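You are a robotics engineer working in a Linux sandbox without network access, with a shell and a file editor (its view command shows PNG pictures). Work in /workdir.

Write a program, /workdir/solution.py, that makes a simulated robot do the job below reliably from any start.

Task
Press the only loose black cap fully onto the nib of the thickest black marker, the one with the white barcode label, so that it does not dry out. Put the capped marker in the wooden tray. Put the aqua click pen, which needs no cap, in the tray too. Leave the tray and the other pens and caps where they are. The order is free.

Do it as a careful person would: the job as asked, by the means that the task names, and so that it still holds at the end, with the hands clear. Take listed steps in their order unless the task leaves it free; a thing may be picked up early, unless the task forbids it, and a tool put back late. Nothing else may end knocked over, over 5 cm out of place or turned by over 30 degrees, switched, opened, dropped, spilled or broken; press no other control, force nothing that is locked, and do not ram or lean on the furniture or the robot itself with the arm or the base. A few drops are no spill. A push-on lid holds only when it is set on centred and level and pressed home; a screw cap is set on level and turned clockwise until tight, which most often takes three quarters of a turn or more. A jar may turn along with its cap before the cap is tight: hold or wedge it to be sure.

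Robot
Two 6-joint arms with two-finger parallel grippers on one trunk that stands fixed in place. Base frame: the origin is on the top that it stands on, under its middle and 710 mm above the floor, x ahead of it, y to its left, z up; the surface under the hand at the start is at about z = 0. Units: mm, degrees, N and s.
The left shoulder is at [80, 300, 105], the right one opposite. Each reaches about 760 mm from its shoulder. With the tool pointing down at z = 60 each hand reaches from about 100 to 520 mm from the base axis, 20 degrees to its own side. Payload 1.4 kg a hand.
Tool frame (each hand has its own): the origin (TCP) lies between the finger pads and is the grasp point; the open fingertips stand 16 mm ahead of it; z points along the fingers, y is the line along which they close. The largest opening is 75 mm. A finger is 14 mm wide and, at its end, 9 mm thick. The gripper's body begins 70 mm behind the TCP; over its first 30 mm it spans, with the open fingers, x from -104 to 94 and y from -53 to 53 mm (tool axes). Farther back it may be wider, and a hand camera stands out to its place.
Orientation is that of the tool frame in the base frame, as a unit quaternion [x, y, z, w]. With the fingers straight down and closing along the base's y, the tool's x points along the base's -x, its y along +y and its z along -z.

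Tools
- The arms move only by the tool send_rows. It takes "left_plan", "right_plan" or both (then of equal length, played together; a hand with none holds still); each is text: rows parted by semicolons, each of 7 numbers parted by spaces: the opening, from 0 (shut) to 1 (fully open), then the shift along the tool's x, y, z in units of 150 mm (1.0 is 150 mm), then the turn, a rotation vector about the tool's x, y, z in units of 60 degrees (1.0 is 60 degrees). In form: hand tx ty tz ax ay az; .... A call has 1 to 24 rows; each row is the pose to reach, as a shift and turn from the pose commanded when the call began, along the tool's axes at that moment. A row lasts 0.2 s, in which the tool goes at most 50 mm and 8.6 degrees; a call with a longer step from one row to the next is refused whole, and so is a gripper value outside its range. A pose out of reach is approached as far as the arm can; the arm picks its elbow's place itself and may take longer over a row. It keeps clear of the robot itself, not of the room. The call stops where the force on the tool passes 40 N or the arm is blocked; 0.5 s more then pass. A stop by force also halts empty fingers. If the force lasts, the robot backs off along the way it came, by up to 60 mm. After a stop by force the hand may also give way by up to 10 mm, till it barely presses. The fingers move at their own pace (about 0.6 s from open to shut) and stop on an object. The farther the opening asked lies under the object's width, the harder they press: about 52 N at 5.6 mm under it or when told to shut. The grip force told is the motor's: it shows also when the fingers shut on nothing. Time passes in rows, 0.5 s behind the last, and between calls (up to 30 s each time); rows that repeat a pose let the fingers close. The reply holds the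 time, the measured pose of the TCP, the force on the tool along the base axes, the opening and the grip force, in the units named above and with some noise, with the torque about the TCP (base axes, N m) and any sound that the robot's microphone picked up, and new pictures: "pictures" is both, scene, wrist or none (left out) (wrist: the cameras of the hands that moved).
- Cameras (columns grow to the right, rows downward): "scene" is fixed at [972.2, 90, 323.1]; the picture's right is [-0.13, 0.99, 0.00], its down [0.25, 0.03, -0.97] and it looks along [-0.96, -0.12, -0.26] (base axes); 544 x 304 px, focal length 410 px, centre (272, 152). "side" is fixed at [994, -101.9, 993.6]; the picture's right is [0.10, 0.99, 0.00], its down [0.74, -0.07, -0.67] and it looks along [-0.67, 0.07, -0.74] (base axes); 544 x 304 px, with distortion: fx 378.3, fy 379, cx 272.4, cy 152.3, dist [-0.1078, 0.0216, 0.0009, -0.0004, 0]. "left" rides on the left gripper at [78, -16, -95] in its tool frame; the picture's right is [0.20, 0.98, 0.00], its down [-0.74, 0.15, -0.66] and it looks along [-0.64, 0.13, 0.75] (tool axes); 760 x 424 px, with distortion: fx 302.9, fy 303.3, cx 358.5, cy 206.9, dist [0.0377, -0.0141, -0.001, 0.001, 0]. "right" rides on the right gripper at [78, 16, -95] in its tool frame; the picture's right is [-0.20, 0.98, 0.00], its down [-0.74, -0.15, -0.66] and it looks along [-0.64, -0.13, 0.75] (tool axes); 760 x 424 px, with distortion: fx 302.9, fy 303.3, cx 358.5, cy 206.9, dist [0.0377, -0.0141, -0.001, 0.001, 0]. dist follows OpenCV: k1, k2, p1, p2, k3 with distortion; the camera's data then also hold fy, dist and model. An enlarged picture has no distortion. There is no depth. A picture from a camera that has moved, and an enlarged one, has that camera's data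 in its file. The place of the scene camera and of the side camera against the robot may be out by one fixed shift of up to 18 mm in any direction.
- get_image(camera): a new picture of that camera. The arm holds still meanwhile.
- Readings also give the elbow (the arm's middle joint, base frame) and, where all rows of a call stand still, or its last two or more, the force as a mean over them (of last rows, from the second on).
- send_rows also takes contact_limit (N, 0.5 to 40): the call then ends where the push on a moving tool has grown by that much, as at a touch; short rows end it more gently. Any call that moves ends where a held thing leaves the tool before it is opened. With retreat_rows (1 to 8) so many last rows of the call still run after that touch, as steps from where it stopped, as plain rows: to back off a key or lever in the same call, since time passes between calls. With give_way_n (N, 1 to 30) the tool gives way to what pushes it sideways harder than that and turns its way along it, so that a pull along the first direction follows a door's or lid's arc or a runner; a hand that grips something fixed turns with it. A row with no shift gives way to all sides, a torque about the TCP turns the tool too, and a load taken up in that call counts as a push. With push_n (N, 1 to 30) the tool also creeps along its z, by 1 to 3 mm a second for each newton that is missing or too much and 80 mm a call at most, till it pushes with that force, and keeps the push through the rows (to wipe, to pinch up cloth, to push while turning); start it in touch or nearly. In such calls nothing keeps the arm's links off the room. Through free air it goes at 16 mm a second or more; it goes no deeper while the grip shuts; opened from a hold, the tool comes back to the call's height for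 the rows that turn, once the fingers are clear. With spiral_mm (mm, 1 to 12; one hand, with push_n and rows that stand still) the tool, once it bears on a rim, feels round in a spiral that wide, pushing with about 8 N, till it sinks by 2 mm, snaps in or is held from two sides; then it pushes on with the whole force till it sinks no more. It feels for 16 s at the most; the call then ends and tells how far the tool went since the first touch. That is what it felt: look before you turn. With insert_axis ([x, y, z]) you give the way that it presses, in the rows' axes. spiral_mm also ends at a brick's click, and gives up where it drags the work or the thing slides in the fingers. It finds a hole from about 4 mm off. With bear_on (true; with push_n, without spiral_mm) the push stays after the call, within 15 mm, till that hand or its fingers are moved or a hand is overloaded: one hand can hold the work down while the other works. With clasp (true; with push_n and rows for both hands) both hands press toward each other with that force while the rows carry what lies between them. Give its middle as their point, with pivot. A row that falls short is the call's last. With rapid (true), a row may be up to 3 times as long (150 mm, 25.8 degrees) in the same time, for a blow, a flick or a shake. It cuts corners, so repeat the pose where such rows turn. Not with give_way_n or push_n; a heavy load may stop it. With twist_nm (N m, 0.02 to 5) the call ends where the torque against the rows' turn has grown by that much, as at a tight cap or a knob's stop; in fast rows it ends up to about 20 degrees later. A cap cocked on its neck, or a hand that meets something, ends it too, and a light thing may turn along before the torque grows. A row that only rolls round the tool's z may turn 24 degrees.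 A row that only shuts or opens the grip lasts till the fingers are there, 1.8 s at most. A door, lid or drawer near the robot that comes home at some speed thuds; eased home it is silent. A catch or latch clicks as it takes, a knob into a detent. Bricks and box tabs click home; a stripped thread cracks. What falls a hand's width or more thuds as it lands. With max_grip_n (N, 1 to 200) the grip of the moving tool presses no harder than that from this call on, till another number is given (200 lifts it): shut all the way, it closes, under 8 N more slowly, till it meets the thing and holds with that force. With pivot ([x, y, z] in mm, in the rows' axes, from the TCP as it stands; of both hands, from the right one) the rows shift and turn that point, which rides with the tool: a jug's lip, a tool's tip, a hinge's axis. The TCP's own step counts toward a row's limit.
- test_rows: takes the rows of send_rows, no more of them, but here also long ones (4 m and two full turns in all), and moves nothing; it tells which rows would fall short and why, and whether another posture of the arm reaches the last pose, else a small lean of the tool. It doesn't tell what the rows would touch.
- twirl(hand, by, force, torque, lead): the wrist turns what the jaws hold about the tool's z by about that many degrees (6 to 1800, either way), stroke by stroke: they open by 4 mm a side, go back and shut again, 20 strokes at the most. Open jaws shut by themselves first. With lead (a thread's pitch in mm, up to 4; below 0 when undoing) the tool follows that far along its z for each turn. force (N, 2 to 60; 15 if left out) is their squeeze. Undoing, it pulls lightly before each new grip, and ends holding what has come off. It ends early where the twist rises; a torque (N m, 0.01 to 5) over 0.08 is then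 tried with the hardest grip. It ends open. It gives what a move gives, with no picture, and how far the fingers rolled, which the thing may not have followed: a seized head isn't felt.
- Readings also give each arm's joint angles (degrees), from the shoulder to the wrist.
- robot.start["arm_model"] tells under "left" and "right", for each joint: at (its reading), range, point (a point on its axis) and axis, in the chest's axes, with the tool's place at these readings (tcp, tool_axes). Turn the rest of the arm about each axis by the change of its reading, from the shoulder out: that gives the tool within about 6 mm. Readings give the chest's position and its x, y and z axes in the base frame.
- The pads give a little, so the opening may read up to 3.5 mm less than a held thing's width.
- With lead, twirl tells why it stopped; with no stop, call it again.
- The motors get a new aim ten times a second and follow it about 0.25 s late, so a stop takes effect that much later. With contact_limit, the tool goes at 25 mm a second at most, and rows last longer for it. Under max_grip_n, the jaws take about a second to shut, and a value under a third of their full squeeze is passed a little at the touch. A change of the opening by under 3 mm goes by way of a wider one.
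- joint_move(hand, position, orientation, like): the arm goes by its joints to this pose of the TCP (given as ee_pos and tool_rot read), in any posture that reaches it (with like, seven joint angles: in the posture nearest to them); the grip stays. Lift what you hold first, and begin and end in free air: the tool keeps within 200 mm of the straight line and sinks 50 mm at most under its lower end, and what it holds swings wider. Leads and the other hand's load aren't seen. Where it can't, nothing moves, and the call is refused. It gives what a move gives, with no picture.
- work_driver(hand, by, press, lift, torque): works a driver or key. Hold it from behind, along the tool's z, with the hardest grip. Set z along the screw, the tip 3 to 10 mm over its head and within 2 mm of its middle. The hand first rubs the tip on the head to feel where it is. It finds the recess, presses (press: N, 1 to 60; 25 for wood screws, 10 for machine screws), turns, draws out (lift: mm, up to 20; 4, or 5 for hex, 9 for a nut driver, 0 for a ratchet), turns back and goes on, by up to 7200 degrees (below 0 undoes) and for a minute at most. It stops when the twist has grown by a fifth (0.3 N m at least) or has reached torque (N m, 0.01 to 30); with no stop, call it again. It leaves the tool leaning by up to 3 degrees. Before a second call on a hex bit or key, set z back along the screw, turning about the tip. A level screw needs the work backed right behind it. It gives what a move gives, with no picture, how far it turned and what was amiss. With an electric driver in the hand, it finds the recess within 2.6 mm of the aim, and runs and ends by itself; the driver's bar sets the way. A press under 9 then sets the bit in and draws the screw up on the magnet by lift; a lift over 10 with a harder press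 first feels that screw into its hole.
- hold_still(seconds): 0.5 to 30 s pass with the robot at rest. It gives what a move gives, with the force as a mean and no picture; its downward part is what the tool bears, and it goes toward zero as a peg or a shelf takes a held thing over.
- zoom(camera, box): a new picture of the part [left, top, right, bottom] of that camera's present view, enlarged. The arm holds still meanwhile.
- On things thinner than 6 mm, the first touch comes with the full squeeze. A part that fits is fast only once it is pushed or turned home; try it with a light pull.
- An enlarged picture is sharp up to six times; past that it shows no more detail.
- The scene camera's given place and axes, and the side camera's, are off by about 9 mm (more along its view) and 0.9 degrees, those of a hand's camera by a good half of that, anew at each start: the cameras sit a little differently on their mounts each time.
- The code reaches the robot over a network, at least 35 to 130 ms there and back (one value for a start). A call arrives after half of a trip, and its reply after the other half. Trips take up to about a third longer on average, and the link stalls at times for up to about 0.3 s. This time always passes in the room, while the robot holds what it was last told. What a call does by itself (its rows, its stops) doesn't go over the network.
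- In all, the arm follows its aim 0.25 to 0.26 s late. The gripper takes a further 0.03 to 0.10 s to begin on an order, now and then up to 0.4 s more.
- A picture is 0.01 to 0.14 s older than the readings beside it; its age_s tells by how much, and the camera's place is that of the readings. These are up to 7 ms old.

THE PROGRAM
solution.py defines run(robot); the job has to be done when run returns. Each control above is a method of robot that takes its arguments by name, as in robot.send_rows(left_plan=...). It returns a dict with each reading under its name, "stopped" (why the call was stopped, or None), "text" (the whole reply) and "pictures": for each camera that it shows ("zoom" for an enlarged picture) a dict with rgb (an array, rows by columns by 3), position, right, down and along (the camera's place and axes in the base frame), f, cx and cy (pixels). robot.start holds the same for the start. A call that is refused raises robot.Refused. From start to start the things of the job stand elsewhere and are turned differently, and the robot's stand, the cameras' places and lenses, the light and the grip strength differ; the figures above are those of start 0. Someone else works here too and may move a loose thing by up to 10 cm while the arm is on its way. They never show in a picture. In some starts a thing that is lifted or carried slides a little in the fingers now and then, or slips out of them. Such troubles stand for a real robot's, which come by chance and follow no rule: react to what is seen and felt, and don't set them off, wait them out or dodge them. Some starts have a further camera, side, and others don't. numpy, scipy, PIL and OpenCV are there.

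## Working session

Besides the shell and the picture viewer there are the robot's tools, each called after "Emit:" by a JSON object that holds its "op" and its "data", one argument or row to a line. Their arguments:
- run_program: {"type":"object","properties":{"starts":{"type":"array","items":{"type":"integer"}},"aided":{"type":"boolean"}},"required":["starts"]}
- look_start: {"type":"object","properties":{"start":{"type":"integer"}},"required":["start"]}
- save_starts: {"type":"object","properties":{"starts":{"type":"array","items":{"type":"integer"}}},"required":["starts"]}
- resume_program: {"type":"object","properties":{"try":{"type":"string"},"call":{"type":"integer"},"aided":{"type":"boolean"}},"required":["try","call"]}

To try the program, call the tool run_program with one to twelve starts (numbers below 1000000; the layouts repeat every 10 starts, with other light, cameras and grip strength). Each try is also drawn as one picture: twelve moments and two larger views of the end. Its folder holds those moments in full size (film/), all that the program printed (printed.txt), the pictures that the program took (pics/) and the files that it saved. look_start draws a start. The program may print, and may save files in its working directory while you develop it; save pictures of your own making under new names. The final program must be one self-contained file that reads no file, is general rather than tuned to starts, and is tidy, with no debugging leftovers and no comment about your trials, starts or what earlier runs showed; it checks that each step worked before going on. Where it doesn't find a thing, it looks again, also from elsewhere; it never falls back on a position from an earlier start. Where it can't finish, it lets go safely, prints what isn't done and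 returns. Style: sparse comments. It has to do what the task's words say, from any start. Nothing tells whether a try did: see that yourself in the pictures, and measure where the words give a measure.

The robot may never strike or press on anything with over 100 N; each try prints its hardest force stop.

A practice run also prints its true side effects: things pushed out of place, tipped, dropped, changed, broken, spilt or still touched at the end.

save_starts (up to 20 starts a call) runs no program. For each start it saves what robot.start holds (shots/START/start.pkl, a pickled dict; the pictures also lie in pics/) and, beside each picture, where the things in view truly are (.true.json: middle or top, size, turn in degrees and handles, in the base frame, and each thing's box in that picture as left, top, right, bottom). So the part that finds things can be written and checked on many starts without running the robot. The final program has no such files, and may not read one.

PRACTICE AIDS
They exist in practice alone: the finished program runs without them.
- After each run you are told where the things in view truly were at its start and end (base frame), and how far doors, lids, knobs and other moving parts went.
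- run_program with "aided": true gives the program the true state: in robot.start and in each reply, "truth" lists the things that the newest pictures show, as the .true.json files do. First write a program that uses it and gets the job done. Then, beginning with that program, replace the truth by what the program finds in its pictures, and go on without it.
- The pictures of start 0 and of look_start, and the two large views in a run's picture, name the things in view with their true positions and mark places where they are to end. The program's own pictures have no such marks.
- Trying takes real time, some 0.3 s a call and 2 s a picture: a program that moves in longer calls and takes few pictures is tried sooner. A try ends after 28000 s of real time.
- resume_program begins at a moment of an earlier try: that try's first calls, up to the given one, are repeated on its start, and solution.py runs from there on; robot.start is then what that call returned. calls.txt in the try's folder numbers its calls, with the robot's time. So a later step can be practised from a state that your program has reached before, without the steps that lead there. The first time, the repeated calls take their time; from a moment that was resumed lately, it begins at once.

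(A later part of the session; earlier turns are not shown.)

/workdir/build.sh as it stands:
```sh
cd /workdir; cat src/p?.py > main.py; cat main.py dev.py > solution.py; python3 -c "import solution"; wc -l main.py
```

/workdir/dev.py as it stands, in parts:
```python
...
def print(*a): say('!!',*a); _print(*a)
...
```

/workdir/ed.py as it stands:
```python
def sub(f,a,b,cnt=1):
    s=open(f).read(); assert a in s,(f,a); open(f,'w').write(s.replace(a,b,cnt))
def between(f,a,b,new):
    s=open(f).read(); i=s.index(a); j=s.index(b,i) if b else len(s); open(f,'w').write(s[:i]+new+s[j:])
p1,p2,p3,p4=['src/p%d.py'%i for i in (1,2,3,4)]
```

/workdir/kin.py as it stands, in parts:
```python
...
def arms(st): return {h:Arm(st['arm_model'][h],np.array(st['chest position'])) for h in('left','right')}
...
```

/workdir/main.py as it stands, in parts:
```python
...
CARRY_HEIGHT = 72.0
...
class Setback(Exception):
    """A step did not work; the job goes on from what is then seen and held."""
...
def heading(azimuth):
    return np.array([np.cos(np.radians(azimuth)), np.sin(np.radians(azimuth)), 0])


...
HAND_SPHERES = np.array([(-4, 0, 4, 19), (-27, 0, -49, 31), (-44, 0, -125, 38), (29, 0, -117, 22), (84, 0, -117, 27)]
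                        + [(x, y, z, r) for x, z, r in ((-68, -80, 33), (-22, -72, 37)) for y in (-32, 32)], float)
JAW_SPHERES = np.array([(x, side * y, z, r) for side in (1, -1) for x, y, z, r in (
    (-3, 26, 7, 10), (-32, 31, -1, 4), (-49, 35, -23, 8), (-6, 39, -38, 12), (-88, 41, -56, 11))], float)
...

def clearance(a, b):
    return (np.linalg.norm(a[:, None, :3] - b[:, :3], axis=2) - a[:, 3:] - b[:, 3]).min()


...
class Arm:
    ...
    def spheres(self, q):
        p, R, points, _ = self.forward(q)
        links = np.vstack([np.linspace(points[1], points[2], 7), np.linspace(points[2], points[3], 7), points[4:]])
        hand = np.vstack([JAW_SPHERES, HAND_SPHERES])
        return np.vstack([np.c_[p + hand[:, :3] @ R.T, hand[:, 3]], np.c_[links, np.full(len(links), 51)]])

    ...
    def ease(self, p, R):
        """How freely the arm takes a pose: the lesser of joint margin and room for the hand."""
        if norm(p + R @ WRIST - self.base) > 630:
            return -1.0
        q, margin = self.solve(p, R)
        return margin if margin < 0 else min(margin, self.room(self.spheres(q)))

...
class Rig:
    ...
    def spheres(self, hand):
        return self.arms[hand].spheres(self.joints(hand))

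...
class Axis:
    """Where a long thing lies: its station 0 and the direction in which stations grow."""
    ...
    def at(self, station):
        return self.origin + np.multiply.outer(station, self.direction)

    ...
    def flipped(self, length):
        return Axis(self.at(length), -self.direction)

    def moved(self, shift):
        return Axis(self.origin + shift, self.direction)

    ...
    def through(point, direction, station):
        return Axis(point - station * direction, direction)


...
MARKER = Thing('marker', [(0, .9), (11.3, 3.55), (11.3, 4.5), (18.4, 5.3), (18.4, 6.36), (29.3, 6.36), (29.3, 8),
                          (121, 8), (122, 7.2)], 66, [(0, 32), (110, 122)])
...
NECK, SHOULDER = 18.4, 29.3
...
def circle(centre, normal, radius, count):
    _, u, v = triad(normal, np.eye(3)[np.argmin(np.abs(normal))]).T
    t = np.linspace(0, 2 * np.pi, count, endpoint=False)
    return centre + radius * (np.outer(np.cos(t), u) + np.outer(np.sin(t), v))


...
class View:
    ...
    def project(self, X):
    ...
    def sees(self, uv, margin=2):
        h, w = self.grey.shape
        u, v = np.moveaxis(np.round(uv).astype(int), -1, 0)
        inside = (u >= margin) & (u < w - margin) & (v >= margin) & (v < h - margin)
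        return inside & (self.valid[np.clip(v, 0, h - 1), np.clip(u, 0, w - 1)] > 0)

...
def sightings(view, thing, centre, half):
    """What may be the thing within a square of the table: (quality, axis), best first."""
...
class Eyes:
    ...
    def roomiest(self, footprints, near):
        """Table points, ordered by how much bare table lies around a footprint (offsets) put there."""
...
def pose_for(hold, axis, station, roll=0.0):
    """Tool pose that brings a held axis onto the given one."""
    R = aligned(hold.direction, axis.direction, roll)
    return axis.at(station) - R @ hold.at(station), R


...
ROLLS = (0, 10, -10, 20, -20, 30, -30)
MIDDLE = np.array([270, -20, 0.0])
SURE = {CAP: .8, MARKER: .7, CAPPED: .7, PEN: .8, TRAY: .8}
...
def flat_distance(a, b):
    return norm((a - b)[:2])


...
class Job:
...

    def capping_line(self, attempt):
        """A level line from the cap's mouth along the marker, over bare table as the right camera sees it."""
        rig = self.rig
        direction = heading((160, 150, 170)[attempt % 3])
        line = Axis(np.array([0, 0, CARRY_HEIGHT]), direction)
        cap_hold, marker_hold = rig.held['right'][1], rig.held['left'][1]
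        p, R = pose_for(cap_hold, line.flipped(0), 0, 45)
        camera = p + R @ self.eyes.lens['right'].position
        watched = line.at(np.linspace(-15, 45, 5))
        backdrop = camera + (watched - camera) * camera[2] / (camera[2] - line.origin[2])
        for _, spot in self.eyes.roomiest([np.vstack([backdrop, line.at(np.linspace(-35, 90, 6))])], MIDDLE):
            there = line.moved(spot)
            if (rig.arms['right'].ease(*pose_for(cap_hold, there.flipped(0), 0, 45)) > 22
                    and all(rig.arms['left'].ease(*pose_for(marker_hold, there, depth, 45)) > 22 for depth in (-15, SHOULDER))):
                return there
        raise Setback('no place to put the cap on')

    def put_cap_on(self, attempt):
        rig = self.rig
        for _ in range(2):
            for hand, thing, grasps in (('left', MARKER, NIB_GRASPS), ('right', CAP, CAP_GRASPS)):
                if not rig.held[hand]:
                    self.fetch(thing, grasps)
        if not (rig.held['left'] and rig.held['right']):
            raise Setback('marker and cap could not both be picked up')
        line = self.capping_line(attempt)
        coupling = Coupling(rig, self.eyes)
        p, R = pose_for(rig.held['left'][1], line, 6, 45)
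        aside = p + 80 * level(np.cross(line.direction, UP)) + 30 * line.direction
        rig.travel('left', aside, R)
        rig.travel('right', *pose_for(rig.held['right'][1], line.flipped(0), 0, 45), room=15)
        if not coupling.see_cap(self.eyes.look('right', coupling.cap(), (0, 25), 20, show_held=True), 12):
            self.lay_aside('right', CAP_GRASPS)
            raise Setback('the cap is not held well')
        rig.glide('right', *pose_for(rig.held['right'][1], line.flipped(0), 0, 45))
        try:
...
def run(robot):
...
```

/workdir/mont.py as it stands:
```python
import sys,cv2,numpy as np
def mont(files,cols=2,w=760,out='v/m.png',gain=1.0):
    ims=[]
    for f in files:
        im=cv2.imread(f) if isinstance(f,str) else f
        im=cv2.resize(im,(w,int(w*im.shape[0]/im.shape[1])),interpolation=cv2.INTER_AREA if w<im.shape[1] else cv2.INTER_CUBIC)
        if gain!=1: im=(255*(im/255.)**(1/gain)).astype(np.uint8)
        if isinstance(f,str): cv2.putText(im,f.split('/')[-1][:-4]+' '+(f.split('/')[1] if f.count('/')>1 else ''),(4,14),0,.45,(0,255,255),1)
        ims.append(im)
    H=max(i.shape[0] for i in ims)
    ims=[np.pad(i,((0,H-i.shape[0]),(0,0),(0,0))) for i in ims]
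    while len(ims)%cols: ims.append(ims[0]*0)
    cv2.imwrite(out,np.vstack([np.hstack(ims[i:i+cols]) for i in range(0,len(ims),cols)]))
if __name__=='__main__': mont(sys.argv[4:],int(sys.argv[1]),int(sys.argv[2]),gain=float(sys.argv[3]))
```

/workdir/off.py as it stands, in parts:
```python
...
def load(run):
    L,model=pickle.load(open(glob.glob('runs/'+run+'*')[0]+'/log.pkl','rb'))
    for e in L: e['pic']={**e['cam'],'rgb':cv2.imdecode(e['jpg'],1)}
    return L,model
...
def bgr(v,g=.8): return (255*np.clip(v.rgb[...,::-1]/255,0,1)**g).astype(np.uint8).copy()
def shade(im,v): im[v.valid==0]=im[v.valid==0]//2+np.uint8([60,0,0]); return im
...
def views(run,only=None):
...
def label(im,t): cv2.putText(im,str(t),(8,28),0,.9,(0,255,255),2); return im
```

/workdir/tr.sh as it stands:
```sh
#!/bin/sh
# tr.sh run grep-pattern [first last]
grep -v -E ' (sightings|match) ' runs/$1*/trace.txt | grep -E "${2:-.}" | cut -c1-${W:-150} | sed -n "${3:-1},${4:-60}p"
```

```bash
cd /workdir && cat > e9.py <<'E'
from ed import *
sub(p1,"""        hand = np.vstack([JAW_SPHERES, HAND_SPHERES])
        return np.vstack([np.c_[p + hand[:, :3] @ R.T, hand[:, 3]], np.c_[links, np.full(len(links), 51)]])""",
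"""        return np.vstack([carried(JAW_SPHERES, p, R), carried(HAND_SPHERES, p, R), np.c_[links, np.full(len(links), 51)]])""")
sub(p1,"def clearance(a, b):","""def carried(spheres, p, R):
    return np.c_[p + spheres[:, :3] @ R.T, spheres[:, 3]]


def clearance(a, b):""")
between(p4,"    def capping_line(","    def put_cap_on(",'''    def capping_line(self, attempt):
        """A level line from the cap's mouth along the marker, over bare table as the right camera sees it.

        The hands lean to either side of it; also returns the left one's lean.
        """
        rig = self.rig
        line = Axis(np.array([0, 0, CARRY_HEIGHT]), heading((160, 150, 170)[attempt % 3]))
        cap_hold, marker_hold = rig.held['right'][1], rig.held['left'][1]
        p, R = pose_for(cap_hold, line.flipped(0), 0, CAP_LEAN)
        for lean in range(CAP_LEAN, 70, 4):
            left = carried(HAND_SPHERES[1:], *pose_for(marker_hold, line, 0, lean))
            if clearance(left, carried(HAND_SPHERES[1:], p, R)) > 38:
                break
        camera = p + R @ self.eyes.lens['right'].position
        watched = line.at(np.linspace(-15, 45, 5))
        backdrop = camera + (watched - camera) * camera[2] / (camera[2] - line.origin[2])
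        for _, spot in self.eyes.roomiest([np.vstack([backdrop, line.at(np.linspace(-35, 90, 6))])], MIDDLE):
            there = line.moved(spot)
            if rig.arms['right'].ease(p + spot, R) > 22 and all(
                    rig.arms['left'].ease(*pose_for(marker_hold, there, depth, lean)) > 22 for depth in (-15, SHOULDER)):
                return there, lean
        raise Setback('no place to put the cap on')

''')
sub(p4,"line = self.capping_line(attempt)","line, lean = self.capping_line(attempt)")
sub(p4,"pose_for(rig.held['left'][1], line, 6, 45)","pose_for(rig.held['left'][1], line, 6, lean)")
s=open(p4).read().replace("line.flipped(0), 0, 45)","line.flipped(0), 0, CAP_LEAN)"); open(p4,'w').write(s)
sub(p4,"MIDDLE = ","CAP_LEAN = 45\nMIDDLE = ")
E
python3 e9.py; sh build.sh; W=130 ./tr.sh 026_start41 . 1 9;  grep -E "sightings marker|match" runs/026_start41/trace.txt | head -14 | cut -c1-130
```

```text
1520 main.py
    0 c0   p0   > survey 
   64 c24  p6   > put_cap_on 0
   64 c24  p6    > find marker [[left [ 1.   0.  -0.2]] [left [ 0.9  0.  -0.4]] [left [ 1.  0. -0.]]]
   68 c27  p7     examine marker None
   81 c33  p9     examine marker None
  117 c47  p14    examine marker Ax([180 178   9] az86 el0)
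  117 c47  p14   find  -> Ax([180 178   9] az86 el0)
  117 c47  p14   > pick marker left Ax([-66   0   8] az0 el-0) 0
  134 c52  p15    look_down Ax([182 171   7] az89 el0)
    8 c7   p1    sightings marker [[0.3395276 Ax([315 197   8] az55 el0)]]
   21 c9   p2    sightings marker [[0.55 Ax([220  35   8] az-180 el0)]]
   35 c12  p3    sightings marker [[0.31 Ax([  80 -169    8] az40 el0)]]
   47 c17  p4    sightings marker []
   51 c19  p5    sightings marker []
   57 c22  p6    sightings marker [[0.52 Ax([264 162   8] az-50 el0)]]
   68 c27  p7      sightings marker [[0.34 Ax([227  24   8] az-160 el0)]]
   73 c30  p8     sightings marker [[0.63 Ax([196  17  -5] az-11 el5)]]
   81 c33  p9      sightings marker [[0.27 Ax([199   2   8] az25 el0)]]
   88 c36  p10    sightings marker [[0.34 Ax([323 215   8] az-170 el0)]]
   93 c38  p11    sightings marker []
  105 c42  p12    sightings marker [[0.55 Ax([183 188   8] az85 el0)]]
  117 c46  p13     sightings marker [[0.87 Ax([179 178   9] az86 el-0)]]
  117 c47  p14     match [0.74 Ax([180 178  10] az86 el-0)]
```

Emit:
{"op": "resume_program", "data": {
  "try": "runs/026_start63",
  "call": 51
}}

```text
start 63: the program ran to its end; ended at 652 s after 264 calls; force stops 0; side effects: none; picture: runs/027_start63/film.png
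truly, at the start (base frame, mm): thick black marker middle [130.0, 169.0, 8.0], turned -180.0 degrees; wooden pen tray middle [387.0, -165.0, 12.0], turned -32.0 degrees; aqua click pen middle [410.0, 64.0, 5.0], turned -160.0 degrees; pen holder middle [427.0, 376.0, 51.0], turned -83.0 degrees; black brush pen middle [323.0, 284.0, 5.0], turned -98.0 degrees; black double marker middle [317.0, 272.0, 5.0], turned -99.0 degrees; phone stand middle [402.0, -423.0, 37.0], turned -114.0 degrees; peach gel pen middle [296.0, 265.0, 5.0], turned -99.0 degrees; black sign pen middle [307.0, 239.0, 5.0], turned -99.0 degrees; grey twin-tip pen middle [287.0, 256.0, 4.0], turned -100.0 degrees; olive gel pen middle [283.0, 329.0, 4.0], turned -94.0 degrees; grey rollerball pen middle [284.0, 365.0, 5.0], turned -92.0 degrees; long double marker cap middle [252.0, 283.0, 6.0], turned 81.0 degrees; pen button middle [391.0, 117.0, 4.0], slid to -0.0 (shut 0.0, open 5.0); long red twin marker cap middle [312.0, 134.0, 5.0], turned -88.0 degrees; long grey twin marker cap middle [313.0, 127.0, 12.0], turned -88.0 degrees
truly, at the end (base frame, mm): thick black marker middle [397.0, -149.0, 14.0], turned 58.0 degrees; wooden pen tray middle [389.0, -162.0, 12.0], turned -32.0 degrees; aqua click pen middle [382.0, -176.0, 10.0], turned 58.0 degrees; peach gel pen middle [296.0, 265.0, 5.0], turned -99.0 degrees; black double marker middle [317.0, 272.0, 5.0], turned -99.0 degrees; grey twin-tip pen middle [287.0, 256.0, 4.0], turned -100.0 degrees; black brush pen middle [323.0, 284.0, 5.0], turned -98.0 degrees; black sign pen middle [307.0, 239.0, 5.0], turned -99.0 degrees; long double marker cap middle [252.0, 283.0, 6.0], turned 81.0 degrees; olive gel pen middle [283.0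, 329.0, 4.0], turned -94.0 degrees; grey rollerball pen middle [284.0, 365.0, 5.0], turned -92.0 degrees; frosted gel pen middle [250.0, 181.0, 4.0], turned -97.0 degrees; white gel pen cap middle [290.0, 156.0, 4.0], turned -90.0 degrees; charcoal pencil guard middle [319.0, 143.0, 4.0], turned -88.0 degrees; white gel pen middle [236.0, 156.0, 4.0], turned -90.0 degrees; black charcoal pencil middle [258.0, 141.0, 4.0], turned -88.0 degrees
truly, parts that move: pen button slides from 0 (shut) to 5 (open) mm: -0 at the start, -0 to -0 on the way, -0 at the end; broad pen nib turns from 0 (shut) to 2 (open) degrees: 0 at the start, 0 to 0 on the way, 0 at the end
Setback: the left arm fell short
Done: the capped marker and the aqua pen lie in the tray.
```

```bash
cd /workdir && W=200 ./tr.sh 027 'examine|pick|TEXT|capping_line|see_nib|!!|lay_aside' 1 22 | sed 's/out of reach, approached as far as the arm can//' | cut -c1-150; cat > t33.py <<'E'
from off import *
V=views('026_start41',only=[1,2,3,12,13,14]); ims=[]
for k in (1,2,3,12,13,14):
    v=V[k-1]; ims.append(label(shade(bgr(v),v),k))
mont(ims,3,500)
E
python3 t33.py
```

```text
  214 c30  p8     examine marker None
  227 c36  p10    examine marker None
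  255 c51  p17    examine marker None
  283 c65  p23    examine marker None
  335 c83  p29    examine marker None
  360 c95  p33    examine marker Ax([92 79 12] az116 el0)
  360 c95  p33   > pick marker left Ax([-36   0   8] az0 el-0) 0
  383 c106 p35   pick  -> True
  383 c106 p35   > lay_aside left [[left [ 1.   0.  -0.2]] [left [ 0.9  0.  -0.4]] [left [ 1.  0. -0.]]]
  398 c118 p37    examine marker Ax([253 -60  13] az140 el0)
  398 c118 p37   > pick marker left Ax([-65   0  22] az0 el-12) 0
  413 c127 p39   pick  -> True
  424 c133 p41    examine cap Ax([161 -45  15] az177 el0)
  424 c133 p41   > pick cap right Ax([21  0  9] az-180 el0) 0
  436 c142 p43   pick  -> True
  436 c142 p43   capping_line 0 -> [Ax([425 150  72] az160 el0) 49]
  442 c144 p43  !! Setback: the left arm fell short
  442 c144 p43   capping_line 1 -> [Ax([215 -60  72] az150 el0) 49]
  465 c155 p45   see_nib True depth -10.7 off [ 1.8 16.3 37.8] ang 3.1
  469 c158 p46   see_nib True depth -11.9 off [ 0.2 -1.8  4.3] ang 1.9
  470 c160 p47   see_nib True depth -2.4 off [-0.1 -0.9 -2.3] ang 1.8
  471 c162 p48   see_nib True depth -3.9 off [ 0.  -0.4  0.2] ang 0.5
```

View /workdir/v/m.png

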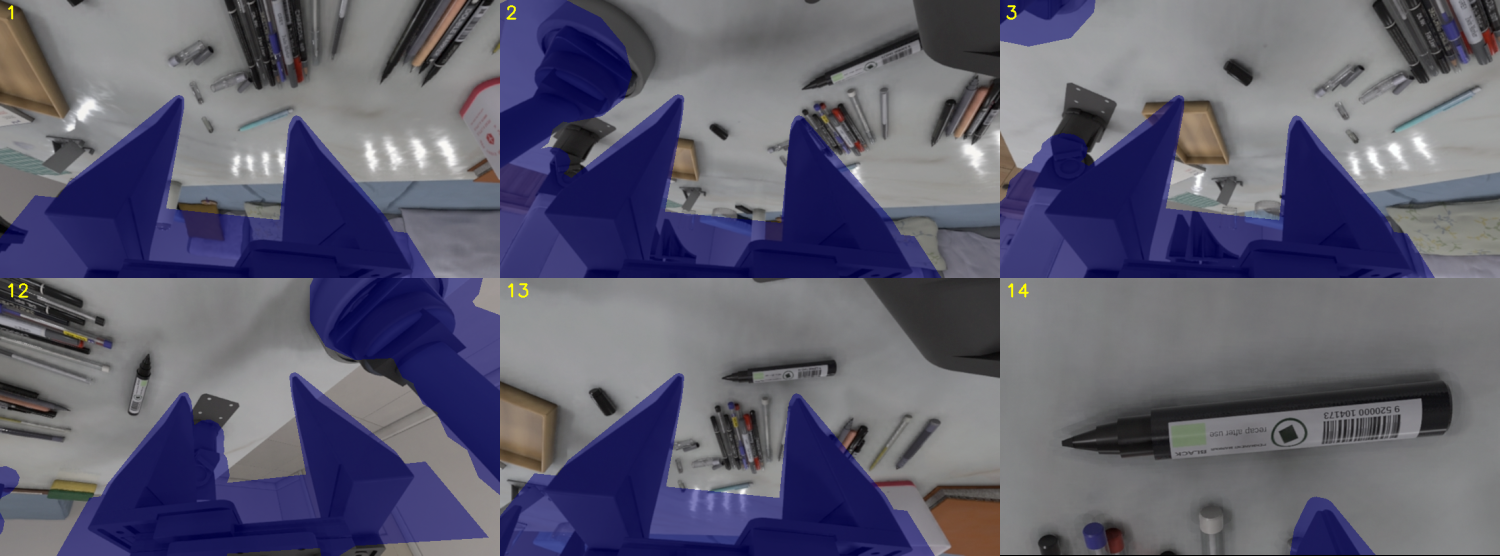

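```bash
cd /workdir && cat > bench3.py <<'E'
from off import *
from multiprocessing import Pool
# full views in which the marker's true place is known
CASES=[('017_start33',(92,258,90),None),('026_start43',(85,252,87),16),('027_start63',(65,134,116),0),('026_start41',(180,219,90),0),('018_start31',(180,219,90),0),('018_start30',(180,169,90),0),('026_start53',(130,169,90),0),('018_start39',(104,129,93),12)]
def one(c):
    run,(x,y,az),first=c; L,_=load(run); true=Axis.through(np.array([x,y,8.]),heading(az),61)
    last=next((i for i,e in enumerate(L) if i>=(first or 0) and 'pick' in e['tag']),len(L))
    ks=[i+1 for i,e in enumerate(L) if e['box'] is None and (first or 0)-1<=i<min(last,(first or 0)+70)]
    V=views(run,only=ks); out=[]
    for k in ks:
        v=V[k-1]; uv=v.project(true.at(np.linspace(0,122,9))); h,w=v.grey.shape
        n=((uv>0)&(uv<[w,h])).all(1).sum()
        if n<3 or v.sees(uv).sum()<2 or flat_distance(v.position,true.at(61))>1.6*v.position[2]: continue
        f=sightings(v,MARKER,true.at(61)+[30,-20,0],160)
        hit=[(i,q) for i,(q,a) in enumerate(f) if flat_distance(a.at(61),true.at(61))<45 and a.direction@true.direction>.9]
        out.append('%d%s:%d:%s'%(k,v.hand[0],v.sees(uv).sum(),'%.2f#%d'%hit[0][::-1] if hit else '-'))
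    return run[-2:]+' '+' '.join(out)
with Pool(2) as p: print('\n'.join(p.map(one,CASES,1)))
E
time python3 bench3.py
```

```text
33 23l:4:- 36r:9:- 43r:9:- 44l:7:- 49l:5:- 55l:7:- 57l:5:-
43 16l:7:- 25r:7:- 26r:8:- 27l:5:- 33r:8:- 35l:7:- 36r:8:- 37l:5:- 38l:4:- 66l:7:- 79r:7:- 80r:8:- 85l:4:- 86r:8:-
63 2l:6:- 7r:9:- 18r:9:- 27r:9:- 29l:9:0.98#0 31r:8:0.64#0 32l:9:0.98#0
41 2l:9:- 10l:3:- 12r:9:0.55#0 13l:9:0.87#0
31 2l:9:- 7l:8:- 9l:5:- 10l:6:- 12l:9:0.86#0 13l:9:0.87#0
30 2l:9:0.95#0 8l:9:0.98#0
53 2l:9:0.96#0 8r:9:- 9l:9:0.96#0
39 13r:7:0.94#0 14r:9:0.93#0
real	1m24.854s
user	2m27.872s
sys	0m11.050s
```

```bash
cd /workdir && cat > t34.py <<'E'
from off import *
ims=[]
for run,(x,y,az),ks in eval(sys.argv[1]):
    V=views(run,only=ks); true=Axis.through(np.array([x,y,8.]),heading(az),61)
    for k in ks:
        v=V[k-1]; im=shade(bgr(v,.6),v); c=v.project(true.at(61)).astype(int)
        for s in (0,122): cv2.circle(im,tuple(v.project(true.at(s)).astype(int)),2,(0,255,0),-1)
        im=np.pad(im,((100,100),(130,130),(0,0)))[c[1]:c[1]+200,c[0]:c[0]+260] if 0<=c[0]<760 and 0<=c[1]<424 else cv2.resize(im,(260,200))
        ims.append(label(cv2.resize(im,(390,300)),'%s %d%s'%(run[-2:],k,v.hand[0])))
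mont(ims,4,390)
E
python3 t34.py "[('026_start43',(85,252,87),[16,25,26,35,66]),('027_start63',(65,134,116),[2,7,18,27]),('026_start53',(130,169,90),[8]),('017_start33',(92,258,90),[36,44])]"
```

```text
(no output)
```

View /workdir/v/m.png

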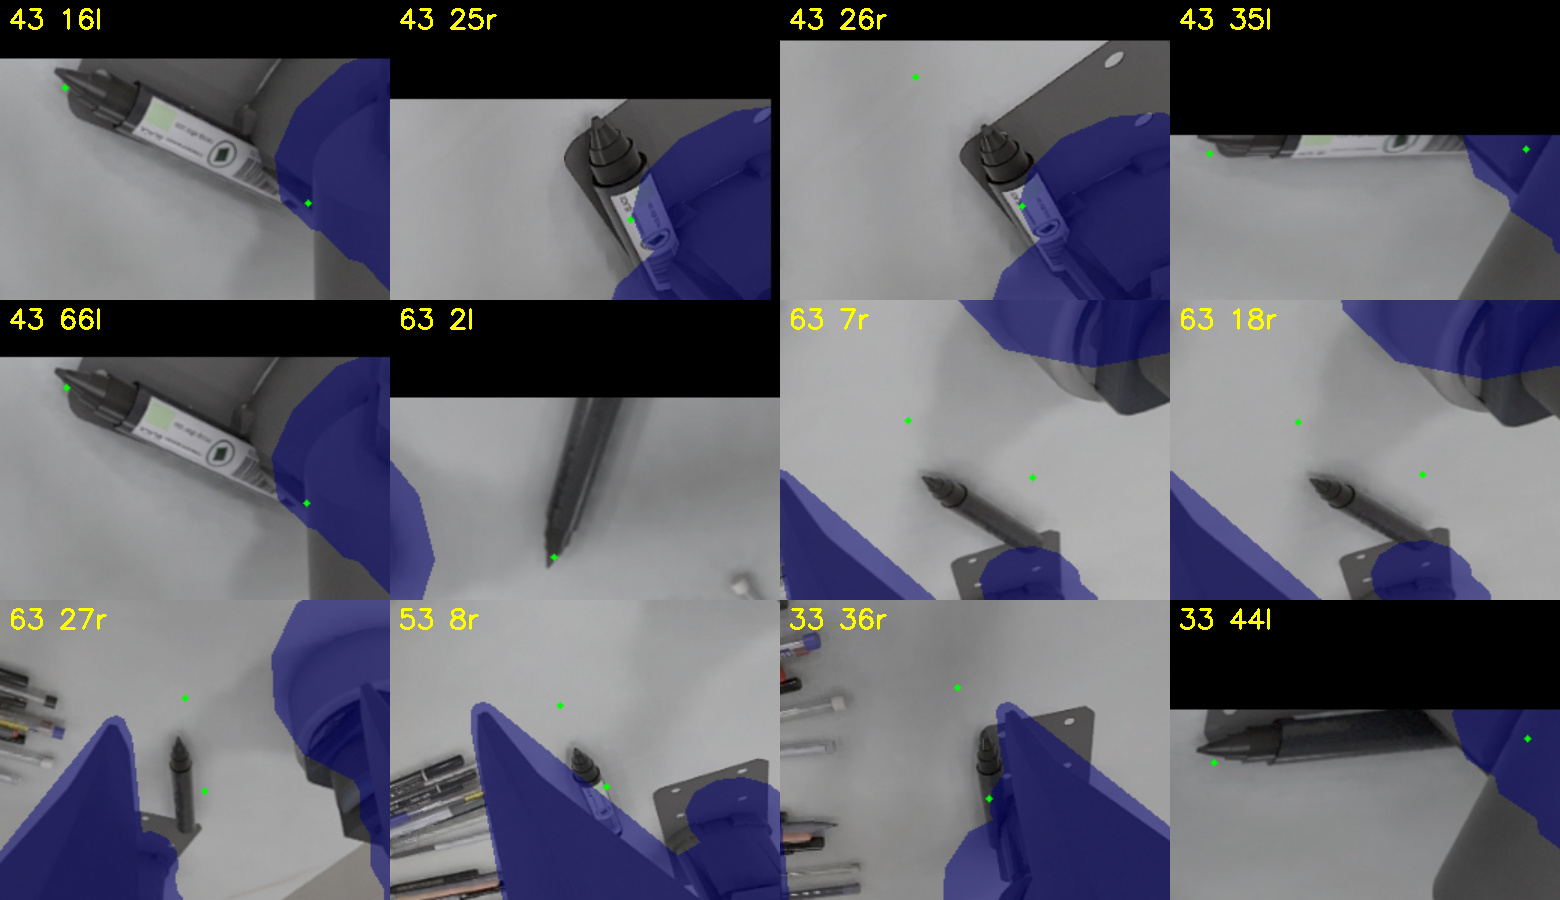

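```bash
cd /workdir && wc -l src/*.py && cat src/p1.py
```

```text
  315 src/p1.py
  500 src/p2.py
  227 src/p3.py
  478 src/p4.py
 1520 total
"""Cap the thick marker, then lay it and the aqua pen in the wooden tray. Units: mm, degrees, N."""
from dataclasses import dataclass
from itertools import islice, product

import cv2
import numpy as np
from scipy.ndimage import map_coordinates
from scipy.optimize import least_squares
from scipy.spatial.transform import Rotation as Rot

HANDS = ('left', 'right')
OTHER = {'left': 'right', 'right': 'left'}
SIDE = {'left': 1, 'right': -1}
UP = np.array([0, 0, 1.0])
FULL_OPENING = 75.0
CARRY_HEIGHT = 72.0
WRIST = np.array([-44, 0, -165.0])


class Setback(Exception):
    """A step did not work; the job goes on from what is then seen and held."""


class NotFound(Setback):
    def __init__(self, thing):
        super().__init__(f'the {thing.name} is not found')
        self.thing = thing


# ---------------------------------------------------------------- geometry

def norm(v):
    return np.linalg.norm(v)


def unit(v):
    return np.asarray(v, float) / norm(v)


def level(v):
    return unit([v[0], v[1], 0])


def heading(azimuth):
    return np.array([np.cos(np.radians(azimuth)), np.sin(np.radians(azimuth)), 0])


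def turn(axis, degrees):
    return Rot.from_rotvec(unit(axis) * degrees, degrees=True).as_matrix()


def angle(a, b):
    return np.degrees(np.arccos(np.clip(unit(a) @ unit(b), -1, 1)))


def at_height(p, z):
    return np.array([p[0], p[1], z], float)


def triad(a, towards):
    a = unit(a)
    u = unit(towards - a * (a @ towards))
    return np.column_stack([a, u, np.cross(a, u)])


def pitched(sign, pitch):
    """Tool direction of a level axis between the pads; a positive pitch lowers the camera's side."""
    return sign * np.array([np.cos(np.radians(pitch)), 0, -np.sin(np.radians(pitch))])


def aligned(in_tool, direction, roll=0.0):
    """Tool rotation that takes in_tool to direction, the hand upright and then rolled about it."""
    if abs(in_tool[2]) > .9:
        return turn(direction, roll) @ triad(direction, heading(180)) @ triad(in_tool, heading(0)).T
    return turn(direction, roll) @ triad(direction, UP) @ triad(in_tool, -UP).T


# ---------------------------------------------------------------- arms

# Collision spheres (x, y, z, radius): hand and jaws in the tool frame, foot plates and trunk in the base frame.
HAND_SPHERES = np.array([(-4, 0, 4, 19), (-27, 0, -49, 31), (-44, 0, -125, 38), (29, 0, -117, 22), (84, 0, -117, 27)]
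                        + [(x, y, z, r) for x, z, r in ((-68, -80, 33), (-22, -72, 37)) for y in (-32, 32)], float)
JAW_SPHERES = np.array([(x, side * y, z, r) for side in (1, -1) for x, y, z, r in (
    (-3, 26, 7, 10), (-32, 31, -1, 4), (-49, 35, -23, 8), (-6, 39, -38, 12), (-88, 41, -56, 11))], float)
PLATE_SPHERES = np.array([(62, 232, 45, 49), (62, -232, 45, 49), (62, 368, 45, 49), (62, -368, 45, 49)], float)
TRUNK_SPHERES = np.array([(0, 0, 28, 58)] + [(0, 0, z, 20) for z in range(90, 560, 25)], float)


def carried(spheres, p, R):
    return np.c_[p + spheres[:, :3] @ R.T, spheres[:, 3]]


def clearance(a, b):
    return (np.linalg.norm(a[:, None, :3] - b[:, :3], axis=2) - a[:, 3:] - b[:, 3]).min()


def parking_pose(hand):
    return np.array([290, 270 * SIDE[hand], 150.0]), aligned(pitched(1, 0), heading(180))


class Arm:
    def __init__(self, model, chest):
        self.live = [i for i, axis in enumerate(model['axis']) if norm(axis) > .5]
        self.home = np.array(model['at'])[self.live]
        self.low, self.high = np.array(model['range'])[self.live].T
        self.points = np.array(model['point'])[self.live] + chest
        self.axes = np.array([unit(model['axis'][i]) for i in self.live])
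        self.tcp = np.array(model['tcp']) + chest
        self.tool = Rot.from_matrix(np.array(model['tool_axes']).T).as_matrix()
        self.base = at_height(self.points[0], 0)
        feet = [(self.base[0], side * self.base[1], z, 50) for side in (1, -1) for z in (20, 70)]
        self.fixtures = np.vstack([TRUNK_SPHERES, feet, [(self.base[0], -self.base[1], z, 51) for z in (110, 160)]])

    def forward(self, q):
        """Tool position and rotation, and each joint's point and axis."""
        R, t, points, axes = np.eye(3), np.zeros(3), [], []
        turns = Rot.from_rotvec(self.axes * (q - self.home)[:, None], degrees=True).as_matrix()
        for point, axis, Q in zip(self.points, self.axes, turns):
            points.append(R @ point + t)
            axes.append(R @ axis)
            t, R = t + R @ (point - Q @ point), R @ Q
        return R @ self.tcp + t, R @ self.tool, np.array(points), np.array(axes)

    def solve(self, p, R, q=None):
        """Joint angles for a pose, and the degrees left to the nearest limit (below 0: out of reach)."""
        if q is None:
            wrist = p + R @ WRIST - self.base
            q = self.home.copy()
            q[0] = np.degrees(np.arctan2(wrist[1], wrist[0])) * self.axes[0, 2]
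        for _ in range(40):
            p1, R1, points, axes = self.forward(q)
            error = np.r_[p - p1, 200 * Rot.from_matrix(R @ R1.T).as_rotvec()]
            if norm(error) < .1:
                return q, np.minimum(q - self.low, self.high - q).min()
            J = np.vstack([np.cross(axes, p1 - points).T, 200 * axes.T])
            step = np.degrees(np.linalg.solve(J.T @ J + 100 * np.eye(6), J.T @ error))
            moved = np.clip(q + step * min(1, 25 / np.abs(step).max()), self.low, self.high)
            if norm(moved - q) < 1e-3:
                break
            q = moved
        return q, -1.0

    def spheres(self, q):
        p, R, points, _ = self.forward(q)
        links = np.vstack([np.linspace(points[1], points[2], 7), np.linspace(points[2], points[3], 7), points[4:]])
        return np.vstack([carried(JAW_SPHERES, p, R), carried(HAND_SPHERES, p, R), np.c_[links, np.full(len(links), 51)]])

    def room(self, spheres):
        """Clearance of the hand from the trunk, the arms' feet and its own upper arm."""
        jaws, hand, links = np.split(spheres, np.cumsum([len(JAW_SPHERES), len(HAND_SPHERES)]))
        return min(clearance(hand, np.vstack([self.fixtures, links[:5]])), clearance(jaws, PLATE_SPHERES))

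    def ease(self, p, R):
        """How freely the arm takes a pose: the lesser of joint margin and room for the hand."""
        if norm(p + R @ WRIST - self.base) > 630:
            return -1.0
        q, margin = self.solve(p, R)
        return margin if margin < 0 else min(margin, self.room(self.spheres(q)))

    def sweep(self, q0, q1, pace):
        """Joint-space path, a row a step, with the tool's height changing evenly; and the spheres swept."""
        count = 2
        while True:
            joints = np.linspace(q0, q1, count + 1)
            poses = [self.forward(q)[:2] for q in joints]
            heights = np.linspace(poses[0][0][2], poses[-1][0][2], count + 1)
            poses = [(at_height(p, z), R) for (p, R), z in zip(poses, heights)]
            excess = max(max(norm(b[0] - a[0]) / 36, np.degrees(Rot.from_matrix(a[1].T @ b[1]).magnitude()) / 6)
                         for a, b in zip(poses, poses[1:])) / pace
            if excess <= 1:
                return poses[1:], np.array([self.spheres(q) for q in joints[1:]])
            count = max(count + 1, int(count * excess))


class Rig:
    """The robot's controls in base-frame terms, with the latest readings."""

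    def __init__(self, robot):
        self.robot = robot
        self.state = dict(robot.start)
        chest = np.array(self.state['chest position'])
        self.arms = {hand: Arm(self.state['arm_model'][hand], chest) for hand in HANDS}
        self.opening = dict.fromkeys(HANDS, 1.0)
        self.held = dict.fromkeys(HANDS)  # (thing, its axis in the tool frame)
        self.last_seen = {}
        self.sounds = []

    def pose(self, hand):
        return np.array(self.state[hand + '_ee_pos'], float), Rot.from_quat(self.state[hand + '_tool_rot']).as_matrix()

    def joints(self, hand):
        return np.array(self.state[hand + '_joint angles'], float)[self.arms[hand].live]

    def gap(self, hand):
        return self.state[hand + '_finger_gap']

    def spheres(self, hand):
        return self.arms[hand].spheres(self.joints(hand))

    def pace(self, hand):
        return .6 if self.held[hand] else 1.0

    def note(self, reply):
        self.state.update(reply)
        self.sounds += [line for line in reply['text'].splitlines() if 'heard' in line]
        for hand in HANDS:
            if self.held[hand] and self.gap(hand) < .9 * self.held[hand][0].radius:
                thing = self.forget_hold(hand)
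                raise Setback(f'the {thing.name} slipped from the {hand} hand')

    def held_axis(self, hand):
        return self.held[hand][1].to_base(*self.pose(hand))

    def forget_hold(self, hand):
        thing, axis = self.held[hand][0], self.held_axis(hand)
        self.last_seen[thing] = Axis.through(at_height(axis.at(thing.grip), thing.radius), axis.direction, thing.grip).settled(thing.grip)
        self.held[hand] = None
        return thing

    def play(self, paths, origins=None, **options):
        """Follow equally long lists of poses; returns whether a contact_limit ended it."""
        origins = origins or {hand: self.pose(hand) for hand in paths}
        count = len(next(iter(paths.values())))
        for first in range(0, count, 24):
            plans = {}
            for hand, path in paths.items():
                p0, R0 = path[first - 1] if first else origins[hand]
                rows = [(self.opening[hand], *(R0.T @ (p - p0) / 150),
                         *(Rot.from_matrix(R0.T @ R).as_rotvec(degrees=True) / 60)) for p, R in path[first:first + 24]]
                plans[hand + '_plan'] = '; '.join(' '.join('%.5f' % v for v in row) for row in rows)
            self.note(self.robot.send_rows(**plans, **options))
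            if self.state['stopped']:
                if 'contact_limit' in options:
                    return True
                raise Setback(self.state['stopped'])
        return False

    def glide(self, hand, p, R=None, step=25.0, **options):
        """Straight move."""
        p0, R0 = self.pose(hand)
        spin = Rot.from_matrix(np.eye(3) if R is None else R0.T @ R).as_rotvec()
        count = int(np.ceil(max(norm(p - p0) / step, np.degrees(norm(spin)) / 5, 1)))
        path = [(p0 + (p - p0) * t, R0 @ Rot.from_rotvec(spin * t).as_matrix()) for t in np.arange(1, count + 1) / count]
        return self.play({hand: path}, **options)

    def travel(self, hand, p, R, room=50):
        """Rise, swing over clear of the trunk and the other arm, and come down."""
        arm = self.arms[hand]
        p0, R0 = self.pose(hand)
        height = max(p0[2], p[2], CARRY_HEIGHT)
        if arm.solve(at_height(p0, height), R0, self.joints(hand))[1] >= 0:
            self.rise(hand, height)
        else:
            self.rise(hand, CARRY_HEIGHT)
        goal, margin = arm.solve(at_height(p, height), R)
        if margin < 0:
            goal, margin = arm.solve(p, R)
        if margin < 0:
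            raise Setback('a pose is out of reach')
        start = self.joints(hand)
        routes = [[start, goal]]
        for azimuth in (-25, 0):
            # Roll the wrist out in front, away from the trunk.
            via = arm.solve(at_height(arm.base + 330 * heading(azimuth * SIDE[hand]), height), R)[0]
            routes.append([start, np.r_[via[:5], start[5]], np.r_[via[:5], goal[5]], goal])
        tried = []
        for route in routes:
            legs = [arm.sweep(a, b, self.pace(hand)) for a, b in zip(route, route[1:])]
            swept = np.vstack([leg[1] for leg in legs])
            tried.append((min(map(arm.room, swept)), sum((leg[0] for leg in legs), []), swept))
            if tried[-1][0] > min(10, arm.room(swept[0]), arm.room(swept[-1])) - 1:
                break
        _, path, swept = max(tried, key=lambda route: route[0])
        self.make_room(OTHER[hand], swept.reshape(-1, 4), p, room)
        self.play({hand: path})
        if norm(self.pose(hand)[0] - p) > 3:
            self.glide(hand, p, R)
        if norm(self.pose(hand)[0] - p) > 25:
            raise Setback(f'the {hand} arm fell short')

    def make_room(self, hand, swept, goal, room):
        """Draw an arm back to its corner, and on outwards, until it is clear of the swept spheres and the goal."""
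        arm, start = self.arms[hand], self.joints(hand)
        corner = np.r_[arm.solve(*parking_pose(hand))[0][:5], start[5]]
        outwards = corner + np.eye(6)[0] * 80 * SIDE[hand] * arm.axes[0, 2]
        stops = np.vstack([np.linspace(start, corner, 6), np.linspace(corner, outwards, 9)[1:]])
        gaps = [min(clearance(arm.spheres(q), swept) - room, SIDE[hand] * (arm.forward(q)[0] - goal)[1] - 50, 0) for q in stops]
        stop = np.argmax(gaps - np.arange(len(stops)))
        if stop:
            self.rise(hand, CARRY_HEIGHT)
            self.play({hand: arm.sweep(self.joints(hand), stops[stop], self.pace(hand))[0]})

    def rise(self, hand, height):
        p = self.pose(hand)[0]
        if p[2] < height - 8:
            self.glide(hand, at_height(p, height), step=15)

    def touch_down(self, hand, expected):
        """Lower the hand until it bears on something; returns how far above the expected height that is."""
        for limit in (4, 6, 6, 6):
            before = self.pose(hand)[0]
            touched = self.glide(hand, at_height(before, min(expected - 14, before[2] - 10)), step=3, contact_limit=limit)
            z = self.pose(hand)[0][2]
            if touched and (z < expected + 4 or z > before[2] - 1.5 and limit > 4):
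                break
        return z - expected

    def grip(self, hand, gap):
        self.opening[hand] = gap / FULL_OPENING
        self.play({hand: [self.pose(hand)]})

    def picture(self, hand, box=None):
        if box is None:
            return self.robot.get_image(camera=hand)['pictures'][hand]
        return self.robot.zoom(camera=hand, box=[int(v) for v in box])['pictures']['zoom']
```

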